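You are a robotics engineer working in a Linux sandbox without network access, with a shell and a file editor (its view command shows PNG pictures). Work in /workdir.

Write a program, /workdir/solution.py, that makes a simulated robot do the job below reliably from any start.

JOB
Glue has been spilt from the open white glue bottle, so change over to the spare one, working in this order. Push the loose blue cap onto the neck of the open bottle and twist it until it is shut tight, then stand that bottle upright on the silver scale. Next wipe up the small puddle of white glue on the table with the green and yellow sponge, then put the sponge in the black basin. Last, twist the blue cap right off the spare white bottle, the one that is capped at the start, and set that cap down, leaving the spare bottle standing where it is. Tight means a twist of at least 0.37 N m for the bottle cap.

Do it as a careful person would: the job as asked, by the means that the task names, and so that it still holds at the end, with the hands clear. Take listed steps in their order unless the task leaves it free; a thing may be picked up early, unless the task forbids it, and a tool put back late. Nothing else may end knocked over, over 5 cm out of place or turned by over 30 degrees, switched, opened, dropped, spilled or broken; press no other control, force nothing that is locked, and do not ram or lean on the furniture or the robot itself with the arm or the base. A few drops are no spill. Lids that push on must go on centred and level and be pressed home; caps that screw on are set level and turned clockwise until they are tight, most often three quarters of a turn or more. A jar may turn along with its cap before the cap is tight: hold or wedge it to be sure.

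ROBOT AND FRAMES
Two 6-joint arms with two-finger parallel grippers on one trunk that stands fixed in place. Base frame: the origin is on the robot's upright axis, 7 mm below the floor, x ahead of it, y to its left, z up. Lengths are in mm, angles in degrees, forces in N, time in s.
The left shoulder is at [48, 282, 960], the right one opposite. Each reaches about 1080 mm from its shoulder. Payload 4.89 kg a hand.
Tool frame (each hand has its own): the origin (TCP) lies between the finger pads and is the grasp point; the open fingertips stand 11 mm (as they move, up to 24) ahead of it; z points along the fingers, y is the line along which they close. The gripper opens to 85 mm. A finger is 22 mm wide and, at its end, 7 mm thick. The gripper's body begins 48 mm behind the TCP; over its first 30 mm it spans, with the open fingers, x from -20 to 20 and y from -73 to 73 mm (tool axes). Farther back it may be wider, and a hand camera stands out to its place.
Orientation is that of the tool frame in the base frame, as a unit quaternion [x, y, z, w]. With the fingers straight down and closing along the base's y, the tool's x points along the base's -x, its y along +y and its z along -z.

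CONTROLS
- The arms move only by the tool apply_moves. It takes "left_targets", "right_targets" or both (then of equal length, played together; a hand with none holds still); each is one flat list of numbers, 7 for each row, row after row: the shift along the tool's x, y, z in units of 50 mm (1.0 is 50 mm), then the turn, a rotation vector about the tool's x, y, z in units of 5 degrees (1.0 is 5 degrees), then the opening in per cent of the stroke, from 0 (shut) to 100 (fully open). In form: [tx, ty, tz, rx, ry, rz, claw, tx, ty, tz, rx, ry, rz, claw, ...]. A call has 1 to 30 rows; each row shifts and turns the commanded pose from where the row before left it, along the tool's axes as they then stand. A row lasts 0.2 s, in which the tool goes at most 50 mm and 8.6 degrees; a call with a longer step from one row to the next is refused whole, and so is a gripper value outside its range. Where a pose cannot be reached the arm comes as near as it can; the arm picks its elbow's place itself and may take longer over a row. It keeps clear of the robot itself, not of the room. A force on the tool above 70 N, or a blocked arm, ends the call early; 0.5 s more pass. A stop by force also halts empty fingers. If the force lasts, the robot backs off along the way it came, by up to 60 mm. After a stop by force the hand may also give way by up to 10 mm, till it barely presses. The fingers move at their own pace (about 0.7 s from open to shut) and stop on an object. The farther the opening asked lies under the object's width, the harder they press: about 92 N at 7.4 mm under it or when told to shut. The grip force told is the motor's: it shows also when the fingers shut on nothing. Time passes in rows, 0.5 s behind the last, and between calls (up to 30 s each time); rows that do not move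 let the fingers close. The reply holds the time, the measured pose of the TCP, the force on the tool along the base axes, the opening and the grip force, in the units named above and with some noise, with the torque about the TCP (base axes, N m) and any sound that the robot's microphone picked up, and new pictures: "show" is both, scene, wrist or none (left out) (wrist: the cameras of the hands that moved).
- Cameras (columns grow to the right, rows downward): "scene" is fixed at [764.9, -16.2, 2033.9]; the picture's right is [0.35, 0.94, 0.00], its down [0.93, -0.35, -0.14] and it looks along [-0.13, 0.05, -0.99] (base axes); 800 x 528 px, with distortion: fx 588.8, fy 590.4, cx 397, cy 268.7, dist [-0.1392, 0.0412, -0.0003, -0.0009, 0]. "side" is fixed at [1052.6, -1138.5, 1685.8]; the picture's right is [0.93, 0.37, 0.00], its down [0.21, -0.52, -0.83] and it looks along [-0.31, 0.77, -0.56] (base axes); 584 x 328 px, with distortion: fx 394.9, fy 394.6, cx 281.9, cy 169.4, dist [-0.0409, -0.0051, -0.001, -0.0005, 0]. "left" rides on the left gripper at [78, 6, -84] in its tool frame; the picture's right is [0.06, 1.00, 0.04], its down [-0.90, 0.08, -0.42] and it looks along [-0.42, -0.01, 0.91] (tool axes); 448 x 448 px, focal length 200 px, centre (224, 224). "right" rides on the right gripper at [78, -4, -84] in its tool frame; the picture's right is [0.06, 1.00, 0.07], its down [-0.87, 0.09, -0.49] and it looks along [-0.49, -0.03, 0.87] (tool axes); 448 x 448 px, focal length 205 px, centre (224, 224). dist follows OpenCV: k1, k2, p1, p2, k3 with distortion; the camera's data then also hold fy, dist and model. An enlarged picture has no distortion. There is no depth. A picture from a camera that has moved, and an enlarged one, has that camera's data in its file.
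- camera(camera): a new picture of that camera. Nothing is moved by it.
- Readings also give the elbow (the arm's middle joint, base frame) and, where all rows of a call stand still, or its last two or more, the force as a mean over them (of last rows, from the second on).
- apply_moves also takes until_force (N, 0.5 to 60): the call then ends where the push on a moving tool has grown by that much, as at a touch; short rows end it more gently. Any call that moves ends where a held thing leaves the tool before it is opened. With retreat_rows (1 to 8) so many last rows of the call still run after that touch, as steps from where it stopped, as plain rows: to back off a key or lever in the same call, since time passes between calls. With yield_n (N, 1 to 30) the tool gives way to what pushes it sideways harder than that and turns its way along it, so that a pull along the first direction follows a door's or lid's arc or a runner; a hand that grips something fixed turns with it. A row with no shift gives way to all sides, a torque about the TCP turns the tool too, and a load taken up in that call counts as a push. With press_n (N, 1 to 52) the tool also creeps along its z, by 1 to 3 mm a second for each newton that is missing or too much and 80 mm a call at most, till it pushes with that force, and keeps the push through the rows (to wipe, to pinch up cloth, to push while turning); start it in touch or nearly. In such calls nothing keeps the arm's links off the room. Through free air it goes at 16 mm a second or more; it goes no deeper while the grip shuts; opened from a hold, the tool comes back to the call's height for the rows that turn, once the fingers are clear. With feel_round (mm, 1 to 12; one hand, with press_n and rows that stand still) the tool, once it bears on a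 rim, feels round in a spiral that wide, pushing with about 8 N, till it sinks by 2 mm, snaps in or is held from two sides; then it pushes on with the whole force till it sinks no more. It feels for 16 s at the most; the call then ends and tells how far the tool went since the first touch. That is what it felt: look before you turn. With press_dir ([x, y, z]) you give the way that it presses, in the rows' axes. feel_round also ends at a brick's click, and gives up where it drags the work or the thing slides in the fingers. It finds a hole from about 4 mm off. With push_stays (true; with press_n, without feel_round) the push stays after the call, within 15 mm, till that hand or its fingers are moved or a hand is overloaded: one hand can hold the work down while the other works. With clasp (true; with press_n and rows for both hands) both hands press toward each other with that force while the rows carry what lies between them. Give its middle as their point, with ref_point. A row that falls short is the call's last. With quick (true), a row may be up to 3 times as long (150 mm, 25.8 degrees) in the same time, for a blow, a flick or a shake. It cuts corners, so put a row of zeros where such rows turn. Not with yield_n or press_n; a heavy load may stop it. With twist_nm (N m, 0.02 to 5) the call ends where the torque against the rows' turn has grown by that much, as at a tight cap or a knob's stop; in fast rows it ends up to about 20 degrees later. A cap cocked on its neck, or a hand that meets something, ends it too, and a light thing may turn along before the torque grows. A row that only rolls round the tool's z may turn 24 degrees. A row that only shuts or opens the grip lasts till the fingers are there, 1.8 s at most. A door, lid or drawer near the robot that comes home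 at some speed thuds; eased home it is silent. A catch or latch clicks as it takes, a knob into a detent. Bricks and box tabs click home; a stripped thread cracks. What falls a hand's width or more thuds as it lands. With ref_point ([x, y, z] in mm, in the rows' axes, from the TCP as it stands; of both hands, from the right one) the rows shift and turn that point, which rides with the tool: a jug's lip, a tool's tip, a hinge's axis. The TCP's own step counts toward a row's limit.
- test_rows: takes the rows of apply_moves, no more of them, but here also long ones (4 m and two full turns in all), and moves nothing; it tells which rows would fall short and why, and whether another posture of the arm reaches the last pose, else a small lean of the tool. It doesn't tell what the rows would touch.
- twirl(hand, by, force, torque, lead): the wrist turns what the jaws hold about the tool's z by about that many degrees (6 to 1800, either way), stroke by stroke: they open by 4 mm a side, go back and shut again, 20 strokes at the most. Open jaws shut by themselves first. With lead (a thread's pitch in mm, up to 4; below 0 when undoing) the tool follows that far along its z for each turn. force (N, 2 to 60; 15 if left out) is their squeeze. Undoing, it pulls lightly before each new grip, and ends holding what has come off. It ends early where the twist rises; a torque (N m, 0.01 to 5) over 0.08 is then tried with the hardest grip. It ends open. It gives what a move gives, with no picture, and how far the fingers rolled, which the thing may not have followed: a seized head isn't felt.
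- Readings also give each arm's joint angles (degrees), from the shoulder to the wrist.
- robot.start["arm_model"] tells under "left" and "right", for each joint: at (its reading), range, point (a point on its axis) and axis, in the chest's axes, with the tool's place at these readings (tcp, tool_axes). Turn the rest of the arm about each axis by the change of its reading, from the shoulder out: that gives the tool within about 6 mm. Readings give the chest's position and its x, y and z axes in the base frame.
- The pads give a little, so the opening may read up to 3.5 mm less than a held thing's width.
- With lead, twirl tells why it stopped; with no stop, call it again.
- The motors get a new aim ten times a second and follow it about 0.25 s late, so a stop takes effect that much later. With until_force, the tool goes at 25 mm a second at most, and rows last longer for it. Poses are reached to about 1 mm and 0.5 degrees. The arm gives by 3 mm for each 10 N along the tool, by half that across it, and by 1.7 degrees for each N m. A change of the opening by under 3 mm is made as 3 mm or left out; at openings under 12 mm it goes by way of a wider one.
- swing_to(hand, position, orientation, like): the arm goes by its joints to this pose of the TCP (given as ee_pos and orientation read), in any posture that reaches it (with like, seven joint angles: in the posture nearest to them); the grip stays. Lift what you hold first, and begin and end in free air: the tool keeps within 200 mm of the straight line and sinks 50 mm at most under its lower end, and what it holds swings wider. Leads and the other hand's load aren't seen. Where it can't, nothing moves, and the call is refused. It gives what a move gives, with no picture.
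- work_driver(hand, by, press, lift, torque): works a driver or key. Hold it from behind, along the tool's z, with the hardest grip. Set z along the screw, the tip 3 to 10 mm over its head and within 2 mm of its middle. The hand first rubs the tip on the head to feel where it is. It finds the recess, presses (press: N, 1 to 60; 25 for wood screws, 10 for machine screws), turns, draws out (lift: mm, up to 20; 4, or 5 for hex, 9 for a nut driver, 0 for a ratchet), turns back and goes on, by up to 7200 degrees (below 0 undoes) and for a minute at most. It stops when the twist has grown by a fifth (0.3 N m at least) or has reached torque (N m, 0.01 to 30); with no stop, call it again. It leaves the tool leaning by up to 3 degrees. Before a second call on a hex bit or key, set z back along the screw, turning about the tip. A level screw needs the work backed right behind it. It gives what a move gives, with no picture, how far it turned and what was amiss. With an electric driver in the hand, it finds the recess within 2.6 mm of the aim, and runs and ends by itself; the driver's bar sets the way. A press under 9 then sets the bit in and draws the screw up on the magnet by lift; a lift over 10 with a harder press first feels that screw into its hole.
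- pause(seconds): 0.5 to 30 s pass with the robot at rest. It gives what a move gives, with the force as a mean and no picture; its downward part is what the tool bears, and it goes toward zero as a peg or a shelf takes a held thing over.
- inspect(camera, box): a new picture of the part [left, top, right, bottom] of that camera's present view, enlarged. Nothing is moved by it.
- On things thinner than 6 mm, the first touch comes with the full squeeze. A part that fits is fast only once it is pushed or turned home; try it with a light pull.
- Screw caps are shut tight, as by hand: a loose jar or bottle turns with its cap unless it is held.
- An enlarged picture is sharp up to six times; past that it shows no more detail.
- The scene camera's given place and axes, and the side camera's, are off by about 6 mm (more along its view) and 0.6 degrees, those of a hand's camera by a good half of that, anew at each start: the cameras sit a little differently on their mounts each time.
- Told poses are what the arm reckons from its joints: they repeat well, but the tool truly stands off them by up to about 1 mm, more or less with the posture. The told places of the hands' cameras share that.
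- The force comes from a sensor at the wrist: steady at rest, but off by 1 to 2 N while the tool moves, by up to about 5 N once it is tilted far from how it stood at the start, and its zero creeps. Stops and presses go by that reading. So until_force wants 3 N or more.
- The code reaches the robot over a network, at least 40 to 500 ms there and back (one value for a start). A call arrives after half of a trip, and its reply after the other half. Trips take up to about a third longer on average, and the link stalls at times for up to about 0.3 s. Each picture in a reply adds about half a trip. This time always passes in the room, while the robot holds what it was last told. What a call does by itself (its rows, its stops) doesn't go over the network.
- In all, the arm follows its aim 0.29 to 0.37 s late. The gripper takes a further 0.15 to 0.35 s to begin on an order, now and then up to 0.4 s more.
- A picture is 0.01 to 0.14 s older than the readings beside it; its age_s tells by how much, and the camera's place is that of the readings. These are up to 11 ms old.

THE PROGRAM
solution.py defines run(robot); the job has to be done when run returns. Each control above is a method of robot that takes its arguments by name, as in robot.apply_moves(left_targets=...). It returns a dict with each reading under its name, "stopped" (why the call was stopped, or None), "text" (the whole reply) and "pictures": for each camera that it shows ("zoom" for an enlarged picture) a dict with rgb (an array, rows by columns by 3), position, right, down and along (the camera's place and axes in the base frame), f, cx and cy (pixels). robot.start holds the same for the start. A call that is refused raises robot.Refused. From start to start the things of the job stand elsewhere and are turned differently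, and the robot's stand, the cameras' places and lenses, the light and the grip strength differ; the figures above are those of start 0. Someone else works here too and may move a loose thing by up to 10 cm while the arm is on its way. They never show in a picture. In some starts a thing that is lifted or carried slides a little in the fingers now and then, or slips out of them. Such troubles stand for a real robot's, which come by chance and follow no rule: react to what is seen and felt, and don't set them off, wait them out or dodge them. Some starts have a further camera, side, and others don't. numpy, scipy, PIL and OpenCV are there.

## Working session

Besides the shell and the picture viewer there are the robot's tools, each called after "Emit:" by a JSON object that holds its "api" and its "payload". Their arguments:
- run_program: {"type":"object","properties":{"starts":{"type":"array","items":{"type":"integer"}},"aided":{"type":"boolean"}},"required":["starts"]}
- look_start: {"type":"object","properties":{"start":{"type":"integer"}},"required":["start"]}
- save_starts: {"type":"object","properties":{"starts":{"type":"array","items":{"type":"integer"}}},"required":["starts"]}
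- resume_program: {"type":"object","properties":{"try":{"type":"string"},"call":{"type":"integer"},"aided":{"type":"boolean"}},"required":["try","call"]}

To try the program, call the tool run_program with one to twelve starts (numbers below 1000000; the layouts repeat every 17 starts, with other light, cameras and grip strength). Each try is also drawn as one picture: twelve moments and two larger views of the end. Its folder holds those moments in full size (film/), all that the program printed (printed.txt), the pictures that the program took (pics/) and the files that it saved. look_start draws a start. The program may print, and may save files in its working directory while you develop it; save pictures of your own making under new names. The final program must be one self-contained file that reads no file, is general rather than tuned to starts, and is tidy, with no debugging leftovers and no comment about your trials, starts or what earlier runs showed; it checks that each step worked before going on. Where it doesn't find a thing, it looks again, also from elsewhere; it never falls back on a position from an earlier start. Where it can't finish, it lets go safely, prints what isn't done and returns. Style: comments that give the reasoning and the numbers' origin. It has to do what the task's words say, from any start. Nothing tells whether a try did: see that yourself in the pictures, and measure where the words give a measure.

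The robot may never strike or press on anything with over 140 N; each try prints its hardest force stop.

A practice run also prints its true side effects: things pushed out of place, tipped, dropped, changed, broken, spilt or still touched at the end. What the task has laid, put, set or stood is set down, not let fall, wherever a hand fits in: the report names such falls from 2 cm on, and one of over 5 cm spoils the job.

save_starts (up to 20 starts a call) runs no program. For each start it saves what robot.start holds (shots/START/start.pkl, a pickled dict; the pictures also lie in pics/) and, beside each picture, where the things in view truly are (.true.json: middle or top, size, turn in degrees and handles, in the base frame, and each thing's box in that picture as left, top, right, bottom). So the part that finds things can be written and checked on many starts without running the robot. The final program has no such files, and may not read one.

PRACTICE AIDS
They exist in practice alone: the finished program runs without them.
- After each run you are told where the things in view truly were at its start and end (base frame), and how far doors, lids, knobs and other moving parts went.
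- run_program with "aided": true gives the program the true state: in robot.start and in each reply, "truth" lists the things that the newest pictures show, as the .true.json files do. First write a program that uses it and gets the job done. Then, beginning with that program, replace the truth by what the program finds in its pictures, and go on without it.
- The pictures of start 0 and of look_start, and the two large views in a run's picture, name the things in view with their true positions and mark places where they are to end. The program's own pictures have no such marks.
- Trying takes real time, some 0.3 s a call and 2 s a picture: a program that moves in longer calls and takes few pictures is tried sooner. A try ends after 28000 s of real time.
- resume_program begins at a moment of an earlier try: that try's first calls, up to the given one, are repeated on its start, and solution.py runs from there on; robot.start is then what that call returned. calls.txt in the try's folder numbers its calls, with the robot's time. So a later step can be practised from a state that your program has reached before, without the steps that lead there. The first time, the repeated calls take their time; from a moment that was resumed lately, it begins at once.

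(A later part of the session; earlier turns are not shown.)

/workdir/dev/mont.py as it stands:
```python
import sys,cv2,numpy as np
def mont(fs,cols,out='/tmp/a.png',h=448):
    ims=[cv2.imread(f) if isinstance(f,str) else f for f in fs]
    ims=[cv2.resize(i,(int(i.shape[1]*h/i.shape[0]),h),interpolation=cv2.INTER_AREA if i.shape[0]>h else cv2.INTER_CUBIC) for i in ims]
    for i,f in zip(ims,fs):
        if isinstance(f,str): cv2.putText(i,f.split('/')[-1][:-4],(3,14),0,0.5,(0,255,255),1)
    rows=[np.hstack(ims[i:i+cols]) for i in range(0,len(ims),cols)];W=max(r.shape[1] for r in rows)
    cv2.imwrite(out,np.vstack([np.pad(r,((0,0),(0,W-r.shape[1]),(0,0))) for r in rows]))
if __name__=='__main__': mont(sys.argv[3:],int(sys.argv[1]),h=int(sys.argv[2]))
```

Emit:
{"api": "run_program", "payload": {"starts": [1,4,15], "aided": true}}

```text
start 1: the program ran to its end; ended at 65 s after 31 calls; force stops 0; side effects: sponge was laid on the spill, not wiped over it; picture: runs/011_start1/film.png
truly, at the start (base frame, mm): glue bottle middle [740.0, 214.0, 912.0], turned -93.0 degrees; kitchen scale pan top [773.0, 408.0, 835.0], turned -80.0 degrees; sponge middle [693.0, -99.0, 833.0]; black basin top [709.0, -346.0, 819.0], turned -84.0 degrees; glue bottle middle [809.0, -71.0, 912.0], turned -71.0 degrees; bottle cap middle [809.0, -71.0, 1003.0], turned -71.0 degrees; basin middle [709.0, -346.0, 886.0], turned -84.0 degrees; bottle cap middle [636.0, 249.0, 824.0], turned -123.0 degrees; kitchen scale tare button middle [673.0, 329.0, 836.0], slid to -0.0 (shut 0.0, open 2.0); crumpled tissue middle [654.0, -418.0, 832.0], turned -84.0 degrees
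truly, at the end (base frame, mm): glue bottle middle [740.0, 214.0, 912.0], turned -93.0 degrees; kitchen scale pan top [773.0, 408.0, 835.0], turned -80.0 degrees; sponge middle [693.0, -99.0, 833.0]; black basin top [709.0, -346.0, 819.0], turned -84.0 degrees; glue bottle middle [809.0, -71.0, 912.0], turned -71.0 degrees; basin middle [709.0, -346.0, 886.0], turned -84.0 degrees; bottle cap middle [636.0, 249.0, 824.0], turned -123.0 degrees; kitchen scale tare button middle [673.0, 329.0, 836.0], slid to -0.0 (shut 0.0, open 2.0); crumpled tissue middle [654.0, -418.0, 832.0], turned -84.0 degrees; bottle cap middle [809.0, -71.0, 1003.0], turned -71.0 degrees
truly, parts that move: kitchen scale tare button slides from 0 (shut) to 2 (open) mm: -0 at the start, -0 to -0 on the way, -0 at the end; tuck flap turns from 0 (shut) to 90 (open) degrees: 0 at the start, 0 to 0 on the way, 0 at the end; tuck flap turns from 0 (shut) to 90 (open) degrees: 0 at the start, 0 to 0 on the way, 0 at the end; tuck flap turns from 0 (shut) to 90 (open) degrees: 0 at the start, 0 to 0 on the way, 0 at the end; outer dust flap turns from 0 (shut) to 90 (open) degrees: 0 at the start, 0 to 0 on the way, -0 at the end; lid panel turns from 0 (shut) to -90 (open) degrees: 0.2 at the start, 0 to 0.2 on the way, 0 at the end; lid panel turns from 0 (shut) to -90 (open) degrees: 0.2 at the start, 0.2 to 0.2 on the way, 0.2 at the end; lid panel turns from 0 (shut) to -90 (open) degrees: 0.1 at the start, 0.1 to 0.1 on the way, 0.1 at the end

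start 4: the program ran to its end; ended at 50 s after 31 calls; force stops 0; side effects: sponge was laid on the spill, not wiped over it; picture: runs/011_start4/film.png
truly, at the start (base frame, mm): glue bottle middle [814.0, 275.0, 902.0], turned 107.0 degrees; kitchen scale pan top [739.0, 486.0, 825.0], turned -86.0 degrees; sponge middle [668.0, -61.0, 823.0]; black basin top [741.0, -299.0, 810.0], turned -92.0 degrees; glue bottle middle [798.0, -15.0, 902.0], turned 161.0 degrees; bottle cap middle [798.0, -15.0, 992.0], turned 161.0 degrees; basin middle [741.0, -299.0, 876.0], turned -92.0 degrees; crumpled tissue middle [676.0, -362.0, 823.0], turned -92.0 degrees; bottle cap middle [637.0, 306.0, 815.0], turned -133.0 degrees; kitchen scale tare button middle [632.0, 418.0, 827.0], slid to -0.0 (shut 0.0, open 2.0)
truly, at the end (base frame, mm): glue bottle middle [814.0, 275.0, 902.0], turned 107.0 degrees; kitchen scale pan top [739.0, 486.0, 825.0], turned -86.0 degrees; sponge middle [668.0, -61.0, 823.0]; black basin top [741.0, -299.0, 810.0], turned -92.0 degrees; glue bottle middle [798.0, -15.0, 902.0], turned 161.0 degrees; bottle cap middle [637.0, 306.0, 815.0], turned -133.0 degrees; kitchen scale tare button middle [632.0, 418.0, 827.0], slid to -0.0 (shut 0.0, open 2.0); basin middle [741.0, -299.0, 876.0], turned -92.0 degrees; crumpled tissue middle [676.0, -362.0, 823.0], turned -92.0 degrees
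truly, parts that move: kitchen scale tare button slides from 0 (shut) to 2 (open) mm: -0 at the start, -0 to -0 on the way, -0 at the end; outer dust flap turns from 0 (shut) to 90 (open) degrees: 0 at the start, 0 to 0 on the way, 0 at the end; outer side panel turns from 180 (shut) to 90 (open) degrees: 180 at the start, 180 to 180.1 on the way, 180.1 at the end; tuck flap turns from 0 (shut) to 90 (open) degrees: 0 at the start, 0 to 0 on the way, 0 at the end; tuck flap turns from 0 (shut) to 90 (open) degrees: 0 at the start, 0 to 0 on the way, 0 at the end; lid panel turns from 0 (shut) to -90 (open) degrees: 0.2 at the start, 0.2 to 0.2 on the way, 0.2 at the end; lid panel turns from 0 (shut) to -90 (open) degrees: 0.1 at the start, 0.1 to 0.1 on the way, 0.1 at the end; tuck flap turns from 0 (shut) to 90 (open) degrees: 0 at the start, 0 to 0 on the way, 0 at the end

start 15: the program ran to its end; ended at 55 s after 31 calls; force stops 0; side effects: sponge was laid on the spill, not wiped over it; picture: runs/011_start15/film.png
truly, at the start (base frame, mm): glue bottle middle [795.0, 252.0, 797.0], turned 141.0 degrees; kitchen scale pan top [724.0, 454.0, 731.0], turned -69.0 degrees; sponge middle [650.0, -7.0, 729.0]; black basin top [697.0, -250.0, 717.0], turned -94.0 degrees; glue bottle middle [764.0, 119.0, 797.0], turned -82.0 degrees; kitchen scale tare button middle [651.0, 371.0, 731.0], slid to -0.0 (shut 0.0, open 2.0); bottle cap middle [764.0, 119.0, 877.0], turned -82.0 degrees; basin middle [697.0, -250.0, 775.0], turned -94.0 degrees; outer dust flap middle [616.0, 670.0, 810.0], turned to 0.0 degrees (shut 0.0, open 90.0); bottle cap middle [635.0, 267.0, 721.0], turned -36.0 degrees; kitchen scale middle [708.0, 448.0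, 722.0], turned -69.0 degrees; outer side panel middle [682.0, 659.0, 810.0], turned to 180.0 degrees (shut 180.0, open 90.0); outer bottom flap middle [743.0, 645.0, 810.0], turned to 0.0 degrees (shut 0.0, open 90.0); crumpled tissue middle [638.0, -304.0, 728.0], turned -94.0 degrees
truly, at the end (base frame, mm): glue bottle middle [795.0, 252.0, 797.0], turned 141.0 degrees; kitchen scale pan top [724.0, 454.0, 731.0], turned -69.0 degrees; sponge middle [650.0, -7.0, 729.0]; black basin top [697.0, -250.0, 717.0], turned -94.0 degrees; glue bottle middle [764.0, 119.0, 797.0], turned -82.0 degrees
truly, parts that move: kitchen scale tare button slides from 0 (shut) to 2 (open) mm: -0 at the start, -0 to -0 on the way, -0 at the end; outer dust flap turns from 0 (shut) to 90 (open) degrees: 0 at the start, 0 to 0 on the way, 0 at the end; outer side panel turns from 180 (shut) to 90 (open) degrees: 180 at the start, 180 to 180 on the way, 180 at the end; outer bottom flap turns from 0 (shut) to 90 (open) degrees: 0 at the start, 0 to 0 on the way, 0 at the end; tuck flap turns from 0 (shut) to 90 (open) degrees: -0.2 at the start, -0.2 to -0.2 on the way, -0.2 at the end; tuck flap turns from 0 (shut) to 90 (open) degrees: 0 at the start, 0 to 0 on the way, 0 at the end; tuck flap turns from 0 (shut) to 90 (open) degrees: 0 at the start, 0 to 0 on the way, 0 at the end; lid panel turns from 0 (shut) to -90 (open) degrees: 0.1 at the start, 0.1 to 0.1 on the way, 0.1 at the end
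```

```bash
cd /workdir; d=runs/011_start15; python3 dev/mont.py 5 300 $d/c_scene.png $d/c_park*.png $d/c_cap.png $d/c_sponge.png $d/c_left?.png $d/c_scale.png $d/c_right?.png $d/c_basin.png
```

```text
(no output)
```

View /tmp/a.png

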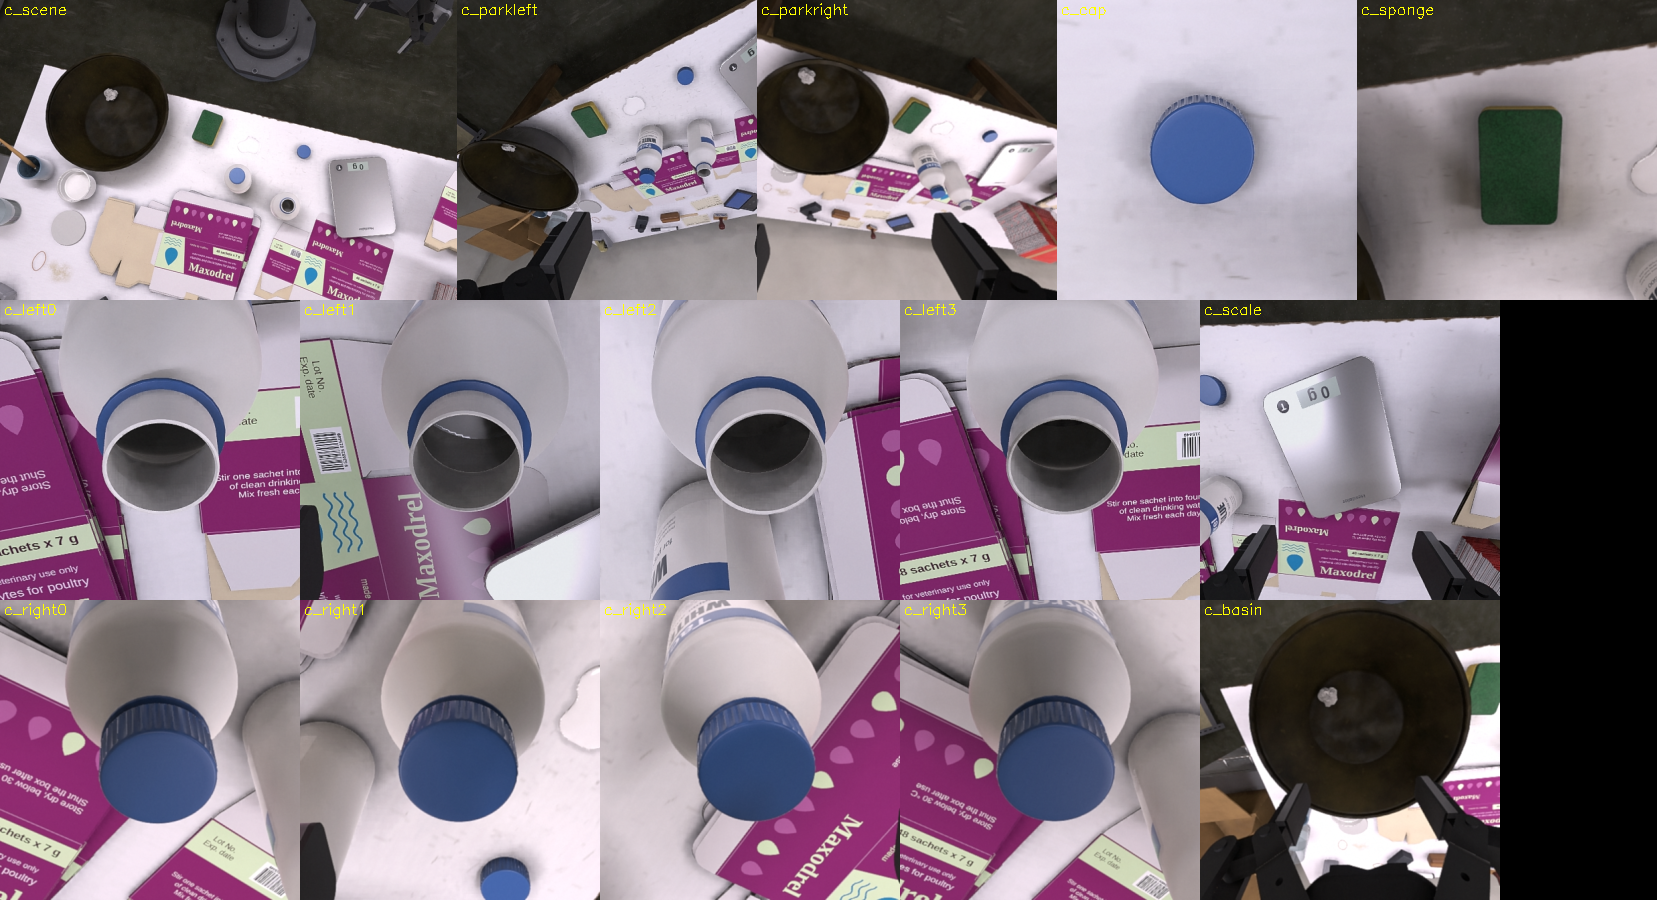

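Emit:
{"api": "run_program", "payload": {"starts": [19,20,22,23,24,25,26,27,29,30,31,33], "aided": true}}

```text
start 19: the program ran to its end; ended at 57 s after 31 calls; force stops 0; side effects: sponge was laid on the spill, not wiped over it; picture: runs/012_start19/film.png
truly, at the start (base frame, mm): glue bottle middle [690.0, 164.0, 801.0], turned 87.0 degrees; kitchen scale pan top [740.0, 312.0, 735.0], turned -101.0 degrees; sponge middle [578.0, -70.0, 733.0]; black basin top [642.0, -331.0, 721.0], turned -94.0 degrees; glue bottle middle [709.0, -101.0, 801.0], turned 80.0 degrees; bottle cap middle [709.0, -101.0, 880.0], turned 80.0 degrees; kitchen scale tare button middle [635.0, 279.0, 735.0], slid to -0.0 (shut 0.0, open 2.0); bottle cap middle [611.0, 209.0, 725.0], turned -95.0 degrees; kitchen scale middle [724.0, 315.0, 726.0], turned -101.0 degrees; basin middle [642.0, -331.0, 778.0], turned -94.0 degrees; outer side panel middle [698.0, 582.0, 814.0], turned to 180.1 degrees (shut 180.0, open 90.0); outer bottom flap middle [757.0, 563.0, 814.0], turned to 0.0 degrees (shut 0.0, open 90.0); outer dust flap middle [633.0, 598.0, 814.0], turned to 0.0 degrees (shut 0.0, open 90.0); crumpled tissue middle [584.0, -385.0, 732.0], turned -94.0 degrees; tuck flap middle [830.0, 399.0, 718.0], turned to 0.6 degrees (shut 0.0, open 90.0); outer dust flap middle [869.0, 234.0, 719.0], turned to 0.0 degrees (shut 0.0, open 90.0)
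truly, at the end (base frame, mm): glue bottle middle [690.0, 164.0, 801.0], turned 87.0 degrees; kitchen scale pan top [740.0, 312.0, 735.0], turned -101.0 degrees; sponge middle [578.0, -70.0, 733.0]; black basin top [642.0, -331.0, 721.0], turned -94.0 degrees; glue bottle middle [709.0, -101.0, 801.0], turned 80.0 degrees; bottle cap middle [709.0, -101.0, 880.0], turned 80.0 degrees
truly, parts that move: kitchen scale tare button slides from 0 (shut) to 2 (open) mm: -0 at the start, -0 to -0 on the way, -0 at the end; outer side panel turns from 180 (shut) to 90 (open) degrees: 180.1 at the start, 180 to 180.1 on the way, 180 at the end; outer bottom flap turns from 0 (shut) to 90 (open) degrees: 0 at the start, 0 to 0 on the way, 0 at the end; outer dust flap turns from 0 (shut) to 90 (open) degrees: 0 at the start, 0 to 0 on the way, 0 at the end; tuck flap turns from 0 (shut) to 90 (open) degrees: 0.6 at the start, 0 to 0.6 on the way, 0 at the end; outer dust flap turns from 0 (shut) to 90 (open) degrees: 0 at the start, 0 to 0 on the way, 0 at the end; tuck flap turns from 0 (shut) to 90 (open) degrees: 0 at the start, 0 to 0 on the way, 0 at the end; tuck flap turns from 0 (shut) to 90 (open) degrees: 0 at the start, 0 to 0 on the way, 0 at the end

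start 20: the program ran to its end; ended at 53 s after 31 calls; force stops 0; side effects: sponge was laid on the spill, not wiped over it; picture: runs/012_start20/film.png
truly, at the start (base frame, mm): glue bottle middle [699.0, 129.0, 803.0], turned -131.0 degrees; kitchen scale pan top [695.0, 283.0, 736.0], turned -89.0 degrees; sponge middle [708.0, -15.0, 735.0]; black basin top [606.0, -379.0, 723.0], turned -93.0 degrees; glue bottle middle [660.0, -154.0, 803.0], turned 88.0 degrees; bottle cap middle [660.0, -154.0, 882.0], turned 88.0 degrees; basin middle [606.0, -379.0, 780.0], turned -93.0 degrees; kitchen scale tare button middle [599.0, 228.0, 737.0], slid to -0.0 (shut 0.0, open 2.0); bottle cap middle [604.0, 151.0, 727.0], turned -51.0 degrees; kitchen scale middle [678.0, 282.0, 728.0], turned -89.0 degrees; crumpled tissue middle [548.0, -434.0, 734.0], turned -93.0 degrees; outer dust flap middle [850.0, -306.0, 730.0], turned to -0.0 degrees (shut 0.0, open 90.0); glue tub middle [814.0, -415.0, 752.0], turned -67.0 degrees; outer dust flap middle [855.0, -308.0, 730.0], turned to -0.0 degrees (shut 0.0, open 90.0); tuck flap middle [784.0, -64.0, 731.0], turned to 0.0 degrees (shut 0.0, open 90.0); tuck flap middle [781.0, -61.0, 730.0], turned to 0.0 degrees (shut 0.0, open 90.0)
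truly, at the end (base frame, mm): glue bottle middle [699.0, 129.0, 803.0], turned -131.0 degrees; kitchen scale pan top [695.0, 283.0, 736.0], turned -89.0 degrees; sponge middle [708.0, -15.0, 735.0]; black basin top [606.0, -379.0, 723.0], turned -93.0 degrees; glue bottle middle [660.0, -154.0, 803.0], turned 88.0 degrees; bottle cap middle [660.0, -154.0, 882.0], turned 88.0 degrees
truly, parts that move: kitchen scale tare button slides from 0 (shut) to 2 (open) mm: -0 at the start, -0 to -0 on the way, -0 at the end; outer dust flap turns from 0 (shut) to 90 (open) degrees: -0 at the start, -0 to -0 on the way, -0 at the end; outer dust flap turns from 0 (shut) to 90 (open) degrees: -0 at the start, -0 to -0 on the way, -0 at the end; tuck flap turns from 0 (shut) to 90 (open) degrees: 0 at the start, 0 to 0 on the way, 0 at the end; tuck flap turns from 0 (shut) to 90 (open) degrees: 0 at the start, 0 to 0 on the way, 0 at the end; lid panel turns from 0 (shut) to -90 (open) degrees: 0.1 at the start, 0.1 to 0.1 on the way, 0.1 at the end; lid panel turns from 0 (shut) to -90 (open) degrees: 0.2 at the start, 0.2 to 0.2 on the way, 0.2 at the end; lid panel turns from 0 (shut) to -90 (open) degrees: 0.1 at the start, 0.1 to 0.1 on the way, 0.1 at the end

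start 22: the program ran to its end; ended at 51 s after 31 calls; force stops 0; side effects: sponge was laid on the spill, not wiped over it; picture: runs/012_start22/film.png
truly, at the start (base frame, mm): glue bottle middle [717.0, 201.0, 896.0], turned 154.0 degrees; kitchen scale pan top [715.0, 375.0, 821.0], turned -81.0 degrees; sponge middle [662.0, -88.0, 819.0]; black basin top [711.0, -373.0, 805.0], turned -75.0 degrees; glue bottle middle [798.0, -134.0, 896.0], turned 169.0 degrees; bottle cap middle [798.0, -134.0, 986.0], turned 169.0 degrees; basin middle [711.0, -373.0, 870.0], turned -75.0 degrees; kitchen scale tare button middle [614.0, 301.0, 822.0], slid to -0.0 (shut 0.0, open 2.0); bottle cap middle [621.0, 217.0, 810.0], turned -40.0 degrees
truly, at the end (base frame, mm): glue bottle middle [717.0, 201.0, 896.0], turned 154.0 degrees; kitchen scale pan top [715.0, 375.0, 821.0], turned -81.0 degrees; sponge middle [662.0, -88.0, 819.0]; black basin top [711.0, -373.0, 805.0], turned -75.0 degrees; glue bottle middle [798.0, -134.0, 896.0], turned 169.0 degrees; kitchen scale tare button middle [614.0, 301.0, 822.0], slid to -0.0 (shut 0.0, open 2.0); bottle cap middle [798.0, -134.0, 986.0], turned 169.0 degrees; bottle cap middle [621.0, 217.0, 810.0], turned -40.0 degrees; basin middle [711.0, -373.0, 870.0], turned -75.0 degrees; kitchen scale middle [696.0, 372.0, 811.0], turned -81.0 degrees
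truly, parts that move: kitchen scale tare button slides from 0 (shut) to 2 (open) mm: -0 at the start, -0 to -0 on the way, -0 at the end; tuck flap turns from 0 (shut) to 90 (open) degrees: -0.7 at the start, -0.7 to -0.7 on the way, -0.7 at the end; lid panel turns from 0 (shut) to -90 (open) degrees: 0.8 at the start, 0.8 to 0.8 on the way, 0.8 at the end; outer dust flap turns from 0 (shut) to 90 (open) degrees: 0 at the start, 0 to 0 on the way, 0 at the end; tuck flap turns from 0 (shut) to 90 (open) degrees: 0 at the start, 0 to 0 on the way, 0 at the end; tuck flap turns from 0 (shut) to 90 (open) degrees: 0 at the start, 0 to 0 on the way, 0 at the end; lid panel turns from 0 (shut) to -90 (open) degrees: 0.2 at the start, 0.2 to 0.2 on the way, 0.2 at the end; lid panel turns from 0 (shut) to -90 (open) degrees: 0.1 at the start, 0.1 to 0.1 on the way, 0.1 at the end

start 23: the program ran to its end; ended at 49 s after 31 calls; force stops 0; side effects: sponge was laid on the spill, not wiped over it; picture: runs/012_start23/film.png
truly, at the start (base frame, mm): glue bottle middle [735.0, 92.0, 913.0], turned 108.0 degrees; kitchen scale pan top [681.0, 464.0, 837.0], turned -90.0 degrees; sponge middle [648.0, -42.0, 834.0]; black basin top [686.0, -318.0, 821.0], turned -68.0 degrees; glue bottle middle [755.0, -54.0, 913.0], turned 109.0 degrees; bottle cap middle [583.0, 269.0, 826.0], turned -133.0 degrees; kitchen scale tare button middle [569.0, 404.0, 837.0], slid to -0.0 (shut 0.0, open 2.0); bottle cap middle [755.0, -54.0, 1004.0], turned 109.0 degrees; kitchen scale middle [661.0, 464.0, 827.0], turned -90.0 degrees
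truly, at the end (base frame, mm): glue bottle middle [735.0, 92.0, 913.0], turned 108.0 degrees; kitchen scale pan top [681.0, 464.0, 837.0], turned -90.0 degrees; sponge middle [648.0, -42.0, 834.0]; black basin top [686.0, -318.0, 821.0], turned -68.0 degrees; glue bottle middle [755.0, -54.0, 913.0], turned 109.0 degrees; bottle cap middle [583.0, 269.0, 826.0], turned -133.0 degrees; kitchen scale tare button middle [569.0, 404.0, 837.0], slid to -0.0 (shut 0.0, open 2.0); basin middle [686.0, -318.0, 887.0], turned -68.0 degrees; bottle cap middle [755.0, -54.0, 1004.0], turned 109.0 degrees; crumpled tissue middle [653.0, -403.0, 834.0], turned -68.0 degrees; kitchen scale middle [661.0, 464.0, 827.0], turned -90.0 degrees
truly, parts that move: kitchen scale tare button slides from 0 (shut) to 2 (open) mm: -0 at the start, -0 to -0 on the way, -0 at the end; tuck flap turns from 0 (shut) to 90 (open) degrees: 0 at the start, 0 to 0 on the way, 0 at the end; tuck flap turns from 0 (shut) to 90 (open) degrees: 0 at the start, 0 to 0 on the way, 0 at the end; lid panel turns from 0 (shut) to -90 (open) degrees: 0.2 at the start, 0.2 to 0.2 on the way, 0.2 at the end; lid panel turns from 0 (shut) to -90 (open) degrees: 0.1 at the start, 0.1 to 0.1 on the way, 0.1 at the end; lid panel turns from 0 (shut) to -90 (open) degrees: 0.2 at the start, 0.2 to 0.2 on the way, 0.2 at the end; tuck flap turns from 0 (shut) to 90 (open) degrees: -1.4 at the start, -1.4 to -1.4 on the way, -1.4 at the end; lid panel turns from 0 (shut) to -90 (open) degrees: 0.6 at the start, 0.6 to 0.6 on the way, 0.6 at the end

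start 24: the program ran to its end; ended at 55 s after 31 calls; force stops 0; side effects: sponge was laid on the spill, not wiped over it; picture: runs/012_start24/film.png
truly, at the start (base frame, mm): glue bottle middle [773.0, 96.0, 880.0], turned 163.0 degrees; kitchen scale pan top [762.0, 306.0, 807.0], turned -78.0 degrees; sponge middle [753.0, -60.0, 805.0]; black basin top [624.0, -442.0, 792.0], turned -85.0 degrees; glue bottle middle [658.0, -137.0, 880.0], turned 148.0 degrees; bottle cap middle [658.0, -137.0, 968.0], turned 148.0 degrees; kitchen scale tare button middle [668.0, 229.0, 808.0], slid to -0.0 (shut 0.0, open 2.0); bottle cap middle [649.0, 141.0, 796.0], turned -125.0 degrees; kitchen scale middle [744.0, 302.0, 798.0], turned -78.0 degrees; basin middle [624.0, -442.0, 856.0], turned -85.0 degrees
truly, at the end (base frame, mm): glue bottle middle [773.0, 96.0, 880.0], turned 163.0 degrees; kitchen scale pan top [762.0, 306.0, 807.0], turned -78.0 degrees; sponge middle [753.0, -60.0, 805.0]; black basin top [624.0, -442.0, 792.0], turned -85.0 degrees; glue bottle middle [658.0, -137.0, 880.0], turned 148.0 degrees; bottle cap middle [658.0, -137.0, 968.0], turned 148.0 degrees; basin middle [624.0, -442.0, 856.0], turned -85.0 degrees; kitchen scale tare button middle [668.0, 229.0, 808.0], slid to -0.0 (shut 0.0, open 2.0)
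truly, parts that move: kitchen scale tare button slides from 0 (shut) to 2 (open) mm: -0 at the start, -0 to -0 on the way, -0 at the end; tuck flap turns from 0 (shut) to 90 (open) degrees: -0.7 at the start, -0.7 to -0.7 on the way, -0.7 at the end; lid panel turns from 0 (shut) to -90 (open) degrees: 0.9 at the start, 0.9 to 0.9 on the way, 0.9 at the end; tuck flap turns from 0 (shut) to 90 (open) degrees: 0 at the start, 0 to 0 on the way, 0 at the end; tuck flap turns from 0 (shut) to 90 (open) degrees: 0 at the start, 0 to 0 on the way, 0 at the end; outer dust flap turns from 0 (shut) to 90 (open) degrees: 0 at the start, 0 to 0 on the way, -0 at the end; lid panel turns from 0 (shut) to -90 (open) degrees: 0.2 at the start, 0.2 to 0.2 on the way, 0.2 at the end; lid panel turns from 0 (shut) to -90 (open) degrees: 0.1 at the start, 0.1 to 0.1 on the way, 0.1 at the end

start 25: the program ran to its end; ended at 55 s after 31 calls; force stops 0; side effects: sponge was laid on the spill, not wiped over it; picture: runs/012_start25/film.png
truly, at the start (base frame, mm): glue bottle middle [757.0, 46.0, 910.0], turned -96.0 degrees; kitchen scale pan top [747.0, 389.0, 835.0], turned -110.0 degrees; sponge middle [604.0, -76.0, 833.0]; black basin top [659.0, -381.0, 819.0], turned -74.0 degrees; glue bottle middle [746.0, -67.0, 910.0], turned 170.0 degrees; bottle cap middle [640.0, 237.0, 824.0], turned -112.0 degrees; bottle cap middle [746.0, -67.0, 1000.0], turned 170.0 degrees; kitchen scale tare button middle [623.0, 372.0, 836.0], slid to -0.0 (shut 0.0, open 2.0); kitchen scale middle [729.0, 396.0, 825.0], turned -110.0 degrees
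truly, at the end (base frame, mm): glue bottle middle [757.0, 46.0, 910.0], turned -96.0 degrees; kitchen scale pan top [747.0, 389.0, 835.0], turned -110.0 degrees; sponge middle [604.0, -76.0, 833.0]; black basin top [659.0, -381.0, 819.0], turned -74.0 degrees; glue bottle middle [746.0, -67.0, 910.0], turned 170.0 degrees; basin middle [659.0, -381.0, 885.0], turned -74.0 degrees; kitchen scale tare button middle [623.0, 372.0, 836.0], slid to -0.0 (shut 0.0, open 2.0); bottle cap middle [746.0, -67.0, 1000.0], turned 170.0 degrees; bottle cap middle [640.0, 237.0, 824.0], turned -112.0 degrees; crumpled tissue middle [618.0, -461.0, 832.0], turned -74.0 degrees
truly, parts that move: kitchen scale tare button slides from 0 (shut) to 2 (open) mm: -0 at the start, -0 to -0 on the way, -0 at the end; tuck flap turns from 0 (shut) to 90 (open) degrees: 0 at the start, 0 to 0 on the way, 0 at the end; tuck flap turns from 0 (shut) to 90 (open) degrees: 0 at the start, 0 to 0 on the way, 0 at the end; lid panel turns from 0 (shut) to -90 (open) degrees: 0.2 at the start, 0.2 to 0.2 on the way, 0.2 at the end; lid panel turns from 0 (shut) to -90 (open) degrees: 0.1 at the start, 0.1 to 0.1 on the way, 0.1 at the end; lid panel turns from 0 (shut) to -90 (open) degrees: 0.1 at the start, 0.1 to 0.1 on the way, 0.1 at the end; front panel turns from 180 (shut) to 0 (open) degrees: 180 at the start, 180 to 180 on the way, 180 at the end; front panel turns from 180 (shut) to 0 (open) degrees: 180 at the start, 180 to 180 on the way, 180 at the end

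start 26: the program ran to its end; ended at 53 s after 31 calls; force stops 0; side effects: sponge was laid on the spill, not wiped over it; picture: runs/012_start26/film.png
truly, at the start (base frame, mm): glue bottle middle [760.0, 207.0, 904.0], turned -69.0 degrees; kitchen scale pan top [687.0, 433.0, 828.0], turned -72.0 degrees; sponge middle [543.0, -89.0, 826.0]; black basin top [635.0, -347.0, 812.0], turned -106.0 degrees; glue bottle middle [685.0, -81.0, 904.0], turned 6.0 degrees; bottle cap middle [685.0, -81.0, 995.0], turned 6.0 degrees; basin middle [635.0, -347.0, 879.0], turned -106.0 degrees; kitchen scale tare button middle [600.0, 342.0, 829.0], slid to -0.0 (shut 0.0, open 2.0); bottle cap middle [586.0, 241.0, 817.0], turned -120.0 degrees; crumpled tissue middle [556.0, -393.0, 825.0], turned -106.0 degrees; kitchen scale middle [669.0, 427.0, 818.0], turned -72.0 degrees
truly, at the end (base frame, mm): glue bottle middle [760.0, 207.0, 904.0], turned -69.0 degrees; kitchen scale pan top [687.0, 433.0, 828.0], turned -72.0 degrees; sponge middle [543.0, -89.0, 826.0]; black basin top [635.0, -347.0, 812.0], turned -106.0 degrees; glue bottle middle [685.0, -81.0, 904.0], turned 6.0 degrees; bottle cap middle [685.0, -81.0, 995.0], turned 6.0 degrees; basin middle [635.0, -347.0, 879.0], turned -106.0 degrees; kitchen scale tare button middle [600.0, 342.0, 829.0], slid to -0.0 (shut 0.0, open 2.0); crumpled tissue middle [556.0, -393.0, 825.0], turned -106.0 degrees; bottle cap middle [586.0, 241.0, 817.0], turned -120.0 degrees; kitchen scale middle [669.0, 427.0, 818.0], turned -72.0 degrees
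truly, parts that move: kitchen scale tare button slides from 0 (shut) to 2 (open) mm: -0 at the start, -0 to -0 on the way, -0 at the end; outer dust flap turns from 0 (shut) to 90 (open) degrees: 0 at the start, 0 to 0 on the way, -0 at the end; outer side panel turns from 180 (shut) to 90 (open) degrees: 180 at the start, 180 to 180 on the way, 180 at the end; tuck flap turns from 0 (shut) to 90 (open) degrees: 0 at the start, 0 to 0 on the way, 0 at the end; tuck flap turns from 0 (shut) to 90 (open) degrees: 0 at the start, 0 to 0 on the way, 0 at the end; outer bottom flap turns from 0 (shut) to 90 (open) degrees: 0 at the start, 0 to 0 on the way, 0 at the end; lid panel turns from 0 (shut) to -90 (open) degrees: 0.2 at the start, 0 to 0.2 on the way, 0 at the end; lid panel turns from 0 (shut) to -90 (open) degrees: 0.2 at the start, 0.2 to 0.2 on the way, 0.2 at the end

start 27: the program ran to its end; ended at 59 s after 31 calls; force stops 0; side effects: sponge was laid on the spill, not wiped over it; picture: runs/012_start27/film.png
truly, at the start (base frame, mm): glue bottle middle [684.0, 193.0, 801.0], turned 120.0 degrees; kitchen scale pan top [679.0, 363.0, 736.0], turned -97.0 degrees; sponge middle [656.0, -78.0, 733.0]; black basin top [695.0, -314.0, 721.0], turned -78.0 degrees; glue bottle middle [763.0, -58.0, 801.0], turned -98.0 degrees; bottle cap middle [763.0, -57.0, 880.0], turned -98.0 degrees; kitchen scale tare button middle [576.0, 323.0, 736.0], slid to -0.0 (shut 0.0, open 2.0); outer side panel middle [620.0, 605.0, 814.0], turned to 180.1 degrees (shut 180.0, open 90.0); outer dust flap middle [553.0, 612.0, 814.0], turned to 0.0 degrees (shut 0.0, open 90.0); kitchen scale middle [662.0, 365.0, 727.0], turned -97.0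 degrees; basin middle [695.0, -314.0, 779.0], turned -78.0 degrees; outer bottom flap middle [681.0, 595.0, 814.0], turned to 0.0 degrees (shut 0.0, open 90.0); bottle cap middle [591.0, 216.0, 725.0], turned -139.0 degrees; crumpled tissue middle [653.0, -381.0, 732.0], turned -78.0 degrees; back bottom flap middle [699.0, 662.0, 813.0], turned to -0.0 degrees (shut 0.0, open 90.0); back bottom flap middle [701.0, 664.0, 811.0], turned to 0.0 degrees (shut 0.0, open 90.0)
truly, at the end (base frame, mm): glue bottle middle [684.0, 193.0, 801.0], turned 120.0 degrees; kitchen scale pan top [679.0, 363.0, 736.0], turned -97.0 degrees; sponge middle [656.0, -78.0, 733.0]; black basin top [695.0, -314.0, 721.0], turned -78.0 degrees; glue bottle middle [763.0, -58.0, 801.0], turned -98.0 degrees
truly, parts that move: kitchen scale tare button slides from 0 (shut) to 2 (open) mm: -0 at the start, -0 to -0 on the way, -0 at the end; outer side panel turns from 180 (shut) to 90 (open) degrees: 180.1 at the start, 180.1 to 180.1 on the way, 180.1 at the end; outer dust flap turns from 0 (shut) to 90 (open) degrees: 0 at the start, 0 to 0 on the way, 0 at the end; outer bottom flap turns from 0 (shut) to 90 (open) degrees: 0 at the start, 0 to 0 on the way, 0 at the end; back bottom flap turns from 0 (shut) to 90 (open) degrees: -0 at the start, -0 to -0 on the way, -0 at the end; back bottom flap turns from 0 (shut) to 90 (open) degrees: 0 at the start, 0 to 0 on the way, 0 at the end; tuck flap turns from 0 (shut) to 90 (open) degrees: 0 at the start, 0 to 0 on the way, 0 at the end; tuck flap turns from 0 (shut) to 90 (open) degrees: 0 at the start, 0 to 0 on the way, 0 at the end

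start 29: the program ran to its end; ended at 53 s after 31 calls; force stops 0; side effects: sponge was laid on the spill, not wiped over it; picture: runs/012_start29/film.png
truly, at the start (base frame, mm): glue bottle middle [753.0, 113.0, 863.0], turned 125.0 degrees; kitchen scale pan top [770.0, 340.0, 790.0], turned -91.0 degrees; sponge middle [699.0, -178.0, 789.0]; black basin top [701.0, -429.0, 775.0], turned -107.0 degrees; glue bottle middle [809.0, -153.0, 863.0], turned -82.0 degrees; bottle cap middle [809.0, -153.0, 950.0], turned -82.0 degrees; bottle cap middle [654.0, 161.0, 780.0], turned -94.0 degrees; kitchen scale tare button middle [662.0, 286.0, 791.0], slid to -0.0 (shut 0.0, open 2.0); basin middle [701.0, -429.0, 839.0], turned -107.0 degrees
truly, at the end (base frame, mm): glue bottle middle [753.0, 113.0, 863.0], turned 125.0 degrees; kitchen scale pan top [770.0, 340.0, 790.0], turned -91.0 degrees; sponge middle [699.0, -178.0, 789.0]; black basin top [701.0, -429.0, 775.0], turned -107.0 degrees; glue bottle middle [809.0, -153.0, 863.0], turned -82.0 degrees; bottle cap middle [809.0, -153.0, 950.0], turned -82.0 degrees; kitchen scale tare button middle [662.0, 286.0, 791.0], slid to -0.0 (shut 0.0, open 2.0)
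truly, parts that move: kitchen scale tare button slides from 0 (shut) to 2 (open) mm: -0 at the start, -0 to -0 on the way, -0 at the end; tuck flap turns from 0 (shut) to 90 (open) degrees: 0 at the start, 0 to 0 on the way, 0 at the end; tuck flap turns from 0 (shut) to 90 (open) degrees: 0 at the start, 0 to 0 on the way, 0 at the end; tuck flap turns from 0 (shut) to 90 (open) degrees: 0 at the start, 0 to 0 on the way, 0 at the end; lid panel turns from 0 (shut) to -90 (open) degrees: 0 at the start, 0 to 0 on the way, 0 at the end; lid panel turns from 0 (shut) to -90 (open) degrees: 0.2 at the start, 0.2 to 0.2 on the way, 0.2 at the end; lid panel turns from 0 (shut) to -90 (open) degrees: 0.1 at the start, 0.1 to 0.1 on the way, 0.1 at the end; lid panel turns from 0 (shut) to -90 (open) degrees: 0.1 at the start, 0.1 to 0.1 on the way, 0.1 at the end

start 30: the program ran to its end; ended at 64 s after 31 calls; force stops 0; side effects: sponge was laid on the spill, not wiped over it; picture: runs/012_start30/film.png
truly, at the start (base frame, mm): glue bottle middle [703.0, 271.0, 816.0], turned -171.0 degrees; kitchen scale pan top [727.0, 418.0, 748.0], turned -105.0 degrees; sponge middle [650.0, -1.0, 745.0]; black basin top [685.0, -259.0, 733.0], turned -92.0 degrees; glue bottle middle [765.0, 103.0, 816.0], turned 24.0 degrees; bottle cap middle [765.0, 103.0, 898.0], turned 24.0 degrees; basin middle [685.0, -259.0, 793.0], turned -92.0 degrees; kitchen scale tare button middle [615.0, 392.0, 748.0], slid to -0.0 (shut 0.0, open 2.0); crumpled tissue middle [627.0, -317.0, 745.0], turned -92.0 degrees; bottle cap middle [620.0, 273.0, 737.0], turned -100.0 degrees; kitchen scale middle [710.0, 422.0, 739.0], turned -105.0 degrees; outer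 dust flap middle [605.0, 690.0, 830.0], turned to 0.0 degrees (shut 0.0, open 90.0)
truly, at the end (base frame, mm): glue bottle middle [703.0, 271.0, 816.0], turned -171.0 degrees; kitchen scale pan top [727.0, 418.0, 748.0], turned -105.0 degrees; sponge middle [650.0, -1.0, 745.0]; black basin top [685.0, -259.0, 733.0], turned -92.0 degrees; glue bottle middle [765.0, 103.0, 816.0], turned 24.0 degrees
truly, parts that move: kitchen scale tare button slides from 0 (shut) to 2 (open) mm: -0 at the start, -0 to -0 on the way, -0 at the end; outer dust flap turns from 0 (shut) to 90 (open) degrees: 0 at the start, 0 to 0 on the way, 0 at the end; tuck flap turns from 0 (shut) to 90 (open) degrees: -0 at the start, -0 to -0 on the way, -0 at the end; lid panel turns from 0 (shut) to -90 (open) degrees: 0.4 at the start, 0.4 to 0.4 on the way, 0.4 at the end; tuck flap turns from 0 (shut) to 90 (open) degrees: 0 at the start, 0 to 0 on the way, 0 at the end; tuck flap turns from 0 (shut) to 90 (open) degrees: 0 at the start, 0 to 0 on the way, 0 at the end; lid panel turns from 0 (shut) to -90 (open) degrees: 0.2 at the start, 0.2 to 0.2 on the way, 0.2 at the end; lid panel turns from 0 (shut) to -90 (open) degrees: 0.1 at the start, 0.1 to 0.1 on the way, 0.1 at the end

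start 31: the program ran to its end; ended at 50 s after 31 calls; force stops 0; side effects: sponge was laid on the spill, not wiped over it; picture: runs/012_start31/film.png
truly, at the start (base frame, mm): glue bottle middle [775.0, 118.0, 894.0], turned 158.0 degrees; kitchen scale pan top [751.0, 374.0, 819.0], turned -87.0 degrees; sponge middle [597.0, -93.0, 817.0]; black basin top [654.0, -391.0, 804.0], turned -101.0 degrees; glue bottle middle [720.0, -139.0, 894.0], turned -68.0 degrees; bottle cap middle [720.0, -139.0, 983.0], turned -68.0 degrees; bottle cap middle [632.0, 199.0, 808.0], turned -143.0 degrees; kitchen scale tare button middle [644.0, 311.0, 820.0], slid to -0.0 (shut 0.0, open 2.0); kitchen scale middle [732.0, 373.0, 809.0], turned -87.0 degrees
truly, at the end (base frame, mm): glue bottle middle [775.0, 118.0, 894.0], turned 158.0 degrees; kitchen scale pan top [751.0, 374.0, 819.0], turned -87.0 degrees; sponge middle [597.0, -93.0, 817.0]; black basin top [654.0, -391.0, 804.0], turned -101.0 degrees; glue bottle middle [720.0, -139.0, 894.0], turned -68.0 degrees; bottle cap middle [720.0, -139.0, 983.0], turned -68.0 degrees; basin middle [654.0, -391.0, 869.0], turned -101.0 degrees; kitchen scale tare button middle [644.0, 311.0, 820.0], slid to -0.0 (shut 0.0, open 2.0); crumpled tissue middle [582.0, -443.0, 816.0], turned -101.0 degrees; bottle cap middle [632.0, 199.0, 808.0], turned -143.0 degrees
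truly, parts that move: kitchen scale tare button slides from 0 (shut) to 2 (open) mm: -0 at the start, -0 to -0 on the way, -0 at the end; tuck flap turns from 0 (shut) to 90 (open) degrees: 0 at the start, 0 to 0 on the way, 0 at the end; tuck flap turns from 0 (shut) to 90 (open) degrees: 0 at the start, 0 to 0 on the way, 0 at the end; outer dust flap turns from 0 (shut) to 90 (open) degrees: 0 at the start, 0 to 0 on the way, 0 at the end; lid panel turns from 0 (shut) to -90 (open) degrees: 0.2 at the start, 0.2 to 0.2 on the way, 0.2 at the end; lid panel turns from 0 (shut) to -90 (open) degrees: 0.1 at the start, 0.1 to 0.1 on the way, 0.1 at the end; lid panel turns from 0 (shut) to -90 (open) degrees: 0.1 at the start, 0.1 to 0.1 on the way, 0.1 at the end; outer side panel turns from 180 (shut) to 90 (open) degrees: 180 at the start, 180 to 180.1 on the way, 180.1 at the end

start 33: the program ran to its end; ended at 53 s after 31 calls; force stops 0; side effects: sponge was laid on the spill, not wiped over it; picture: runs/012_start33/film.png
truly, at the start (base frame, mm): glue bottle middle [819.0, 177.0, 801.0], turned -81.0 degrees; kitchen scale pan top [790.0, 338.0, 734.0], turned -86.0 degrees; sponge middle [658.0, -102.0, 733.0]; black basin top [723.0, -326.0, 721.0], turned -74.0 degrees; glue bottle middle [764.0, -62.0, 801.0], turned -10.0 degrees; bottle cap middle [764.0, -62.0, 880.0], turned -10.0 degrees; kitchen scale tare button middle [695.0, 281.0, 735.0], slid to -0.0 (shut 0.0, open 2.0); basin middle [723.0, -326.0, 779.0], turned -74.0 degrees; outer side panel middle [726.0, 598.0, 814.0], turned to 180.0 degrees (shut 180.0, open 90.0); outer dust flap middle [660.0, 610.0, 814.0], turned to 0.0 degrees (shut 0.0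, open 90.0); outer bottom flap middle [787.0, 582.0, 814.0], turned to 0.0 degrees (shut 0.0, open 90.0); kitchen scale middle [773.0, 337.0, 726.0], turned -86.0 degrees; bottle cap middle [679.0, 206.0, 725.0], turned -75.0 degrees; crumpled tissue middle [686.0, -397.0, 732.0], turned -74.0 degrees
truly, at the end (base frame, mm): glue bottle middle [819.0, 177.0, 801.0], turned -81.0 degrees; kitchen scale pan top [790.0, 338.0, 734.0], turned -86.0 degrees; sponge middle [658.0, -102.0, 733.0]; black basin top [723.0, -326.0, 721.0], turned -74.0 degrees; glue bottle middle [764.0, -62.0, 801.0], turned -10.0 degrees
truly, parts that move: kitchen scale tare button slides from 0 (shut) to 2 (open) mm: -0 at the start, -0 to -0 on the way, -0 at the end; outer side panel turns from 180 (shut) to 90 (open) degrees: 180 at the start, 180 to 180 on the way, 180 at the end; outer dust flap turns from 0 (shut) to 90 (open) degrees: 0 at the start, 0 to 0 on the way, -0 at the end; outer bottom flap turns from 0 (shut) to 90 (open) degrees: 0 at the start, 0 to 0 on the way, 0 at the end; tuck flap turns from 0 (shut) to 90 (open) degrees: 0 at the start, 0 to 0 on the way, 0 at the end; tuck flap turns from 0 (shut) to 90 (open) degrees: 0 at the start, 0 to 0 on the way, 0 at the end; tuck flap turns from 0 (shut) to 90 (open) degrees: 0 at the start, 0 to 0 on the way, 0 at the end; lid panel turns from 0 (shut) to -90 (open) degrees: 0.2 at the start, 0.2 to 0.2 on the way, 0.2 at the end
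```

```bash
cd /workdir; python3 dev/mont.py 4 300 runs/012*/c_scene.png
```

```text
(no output)
```

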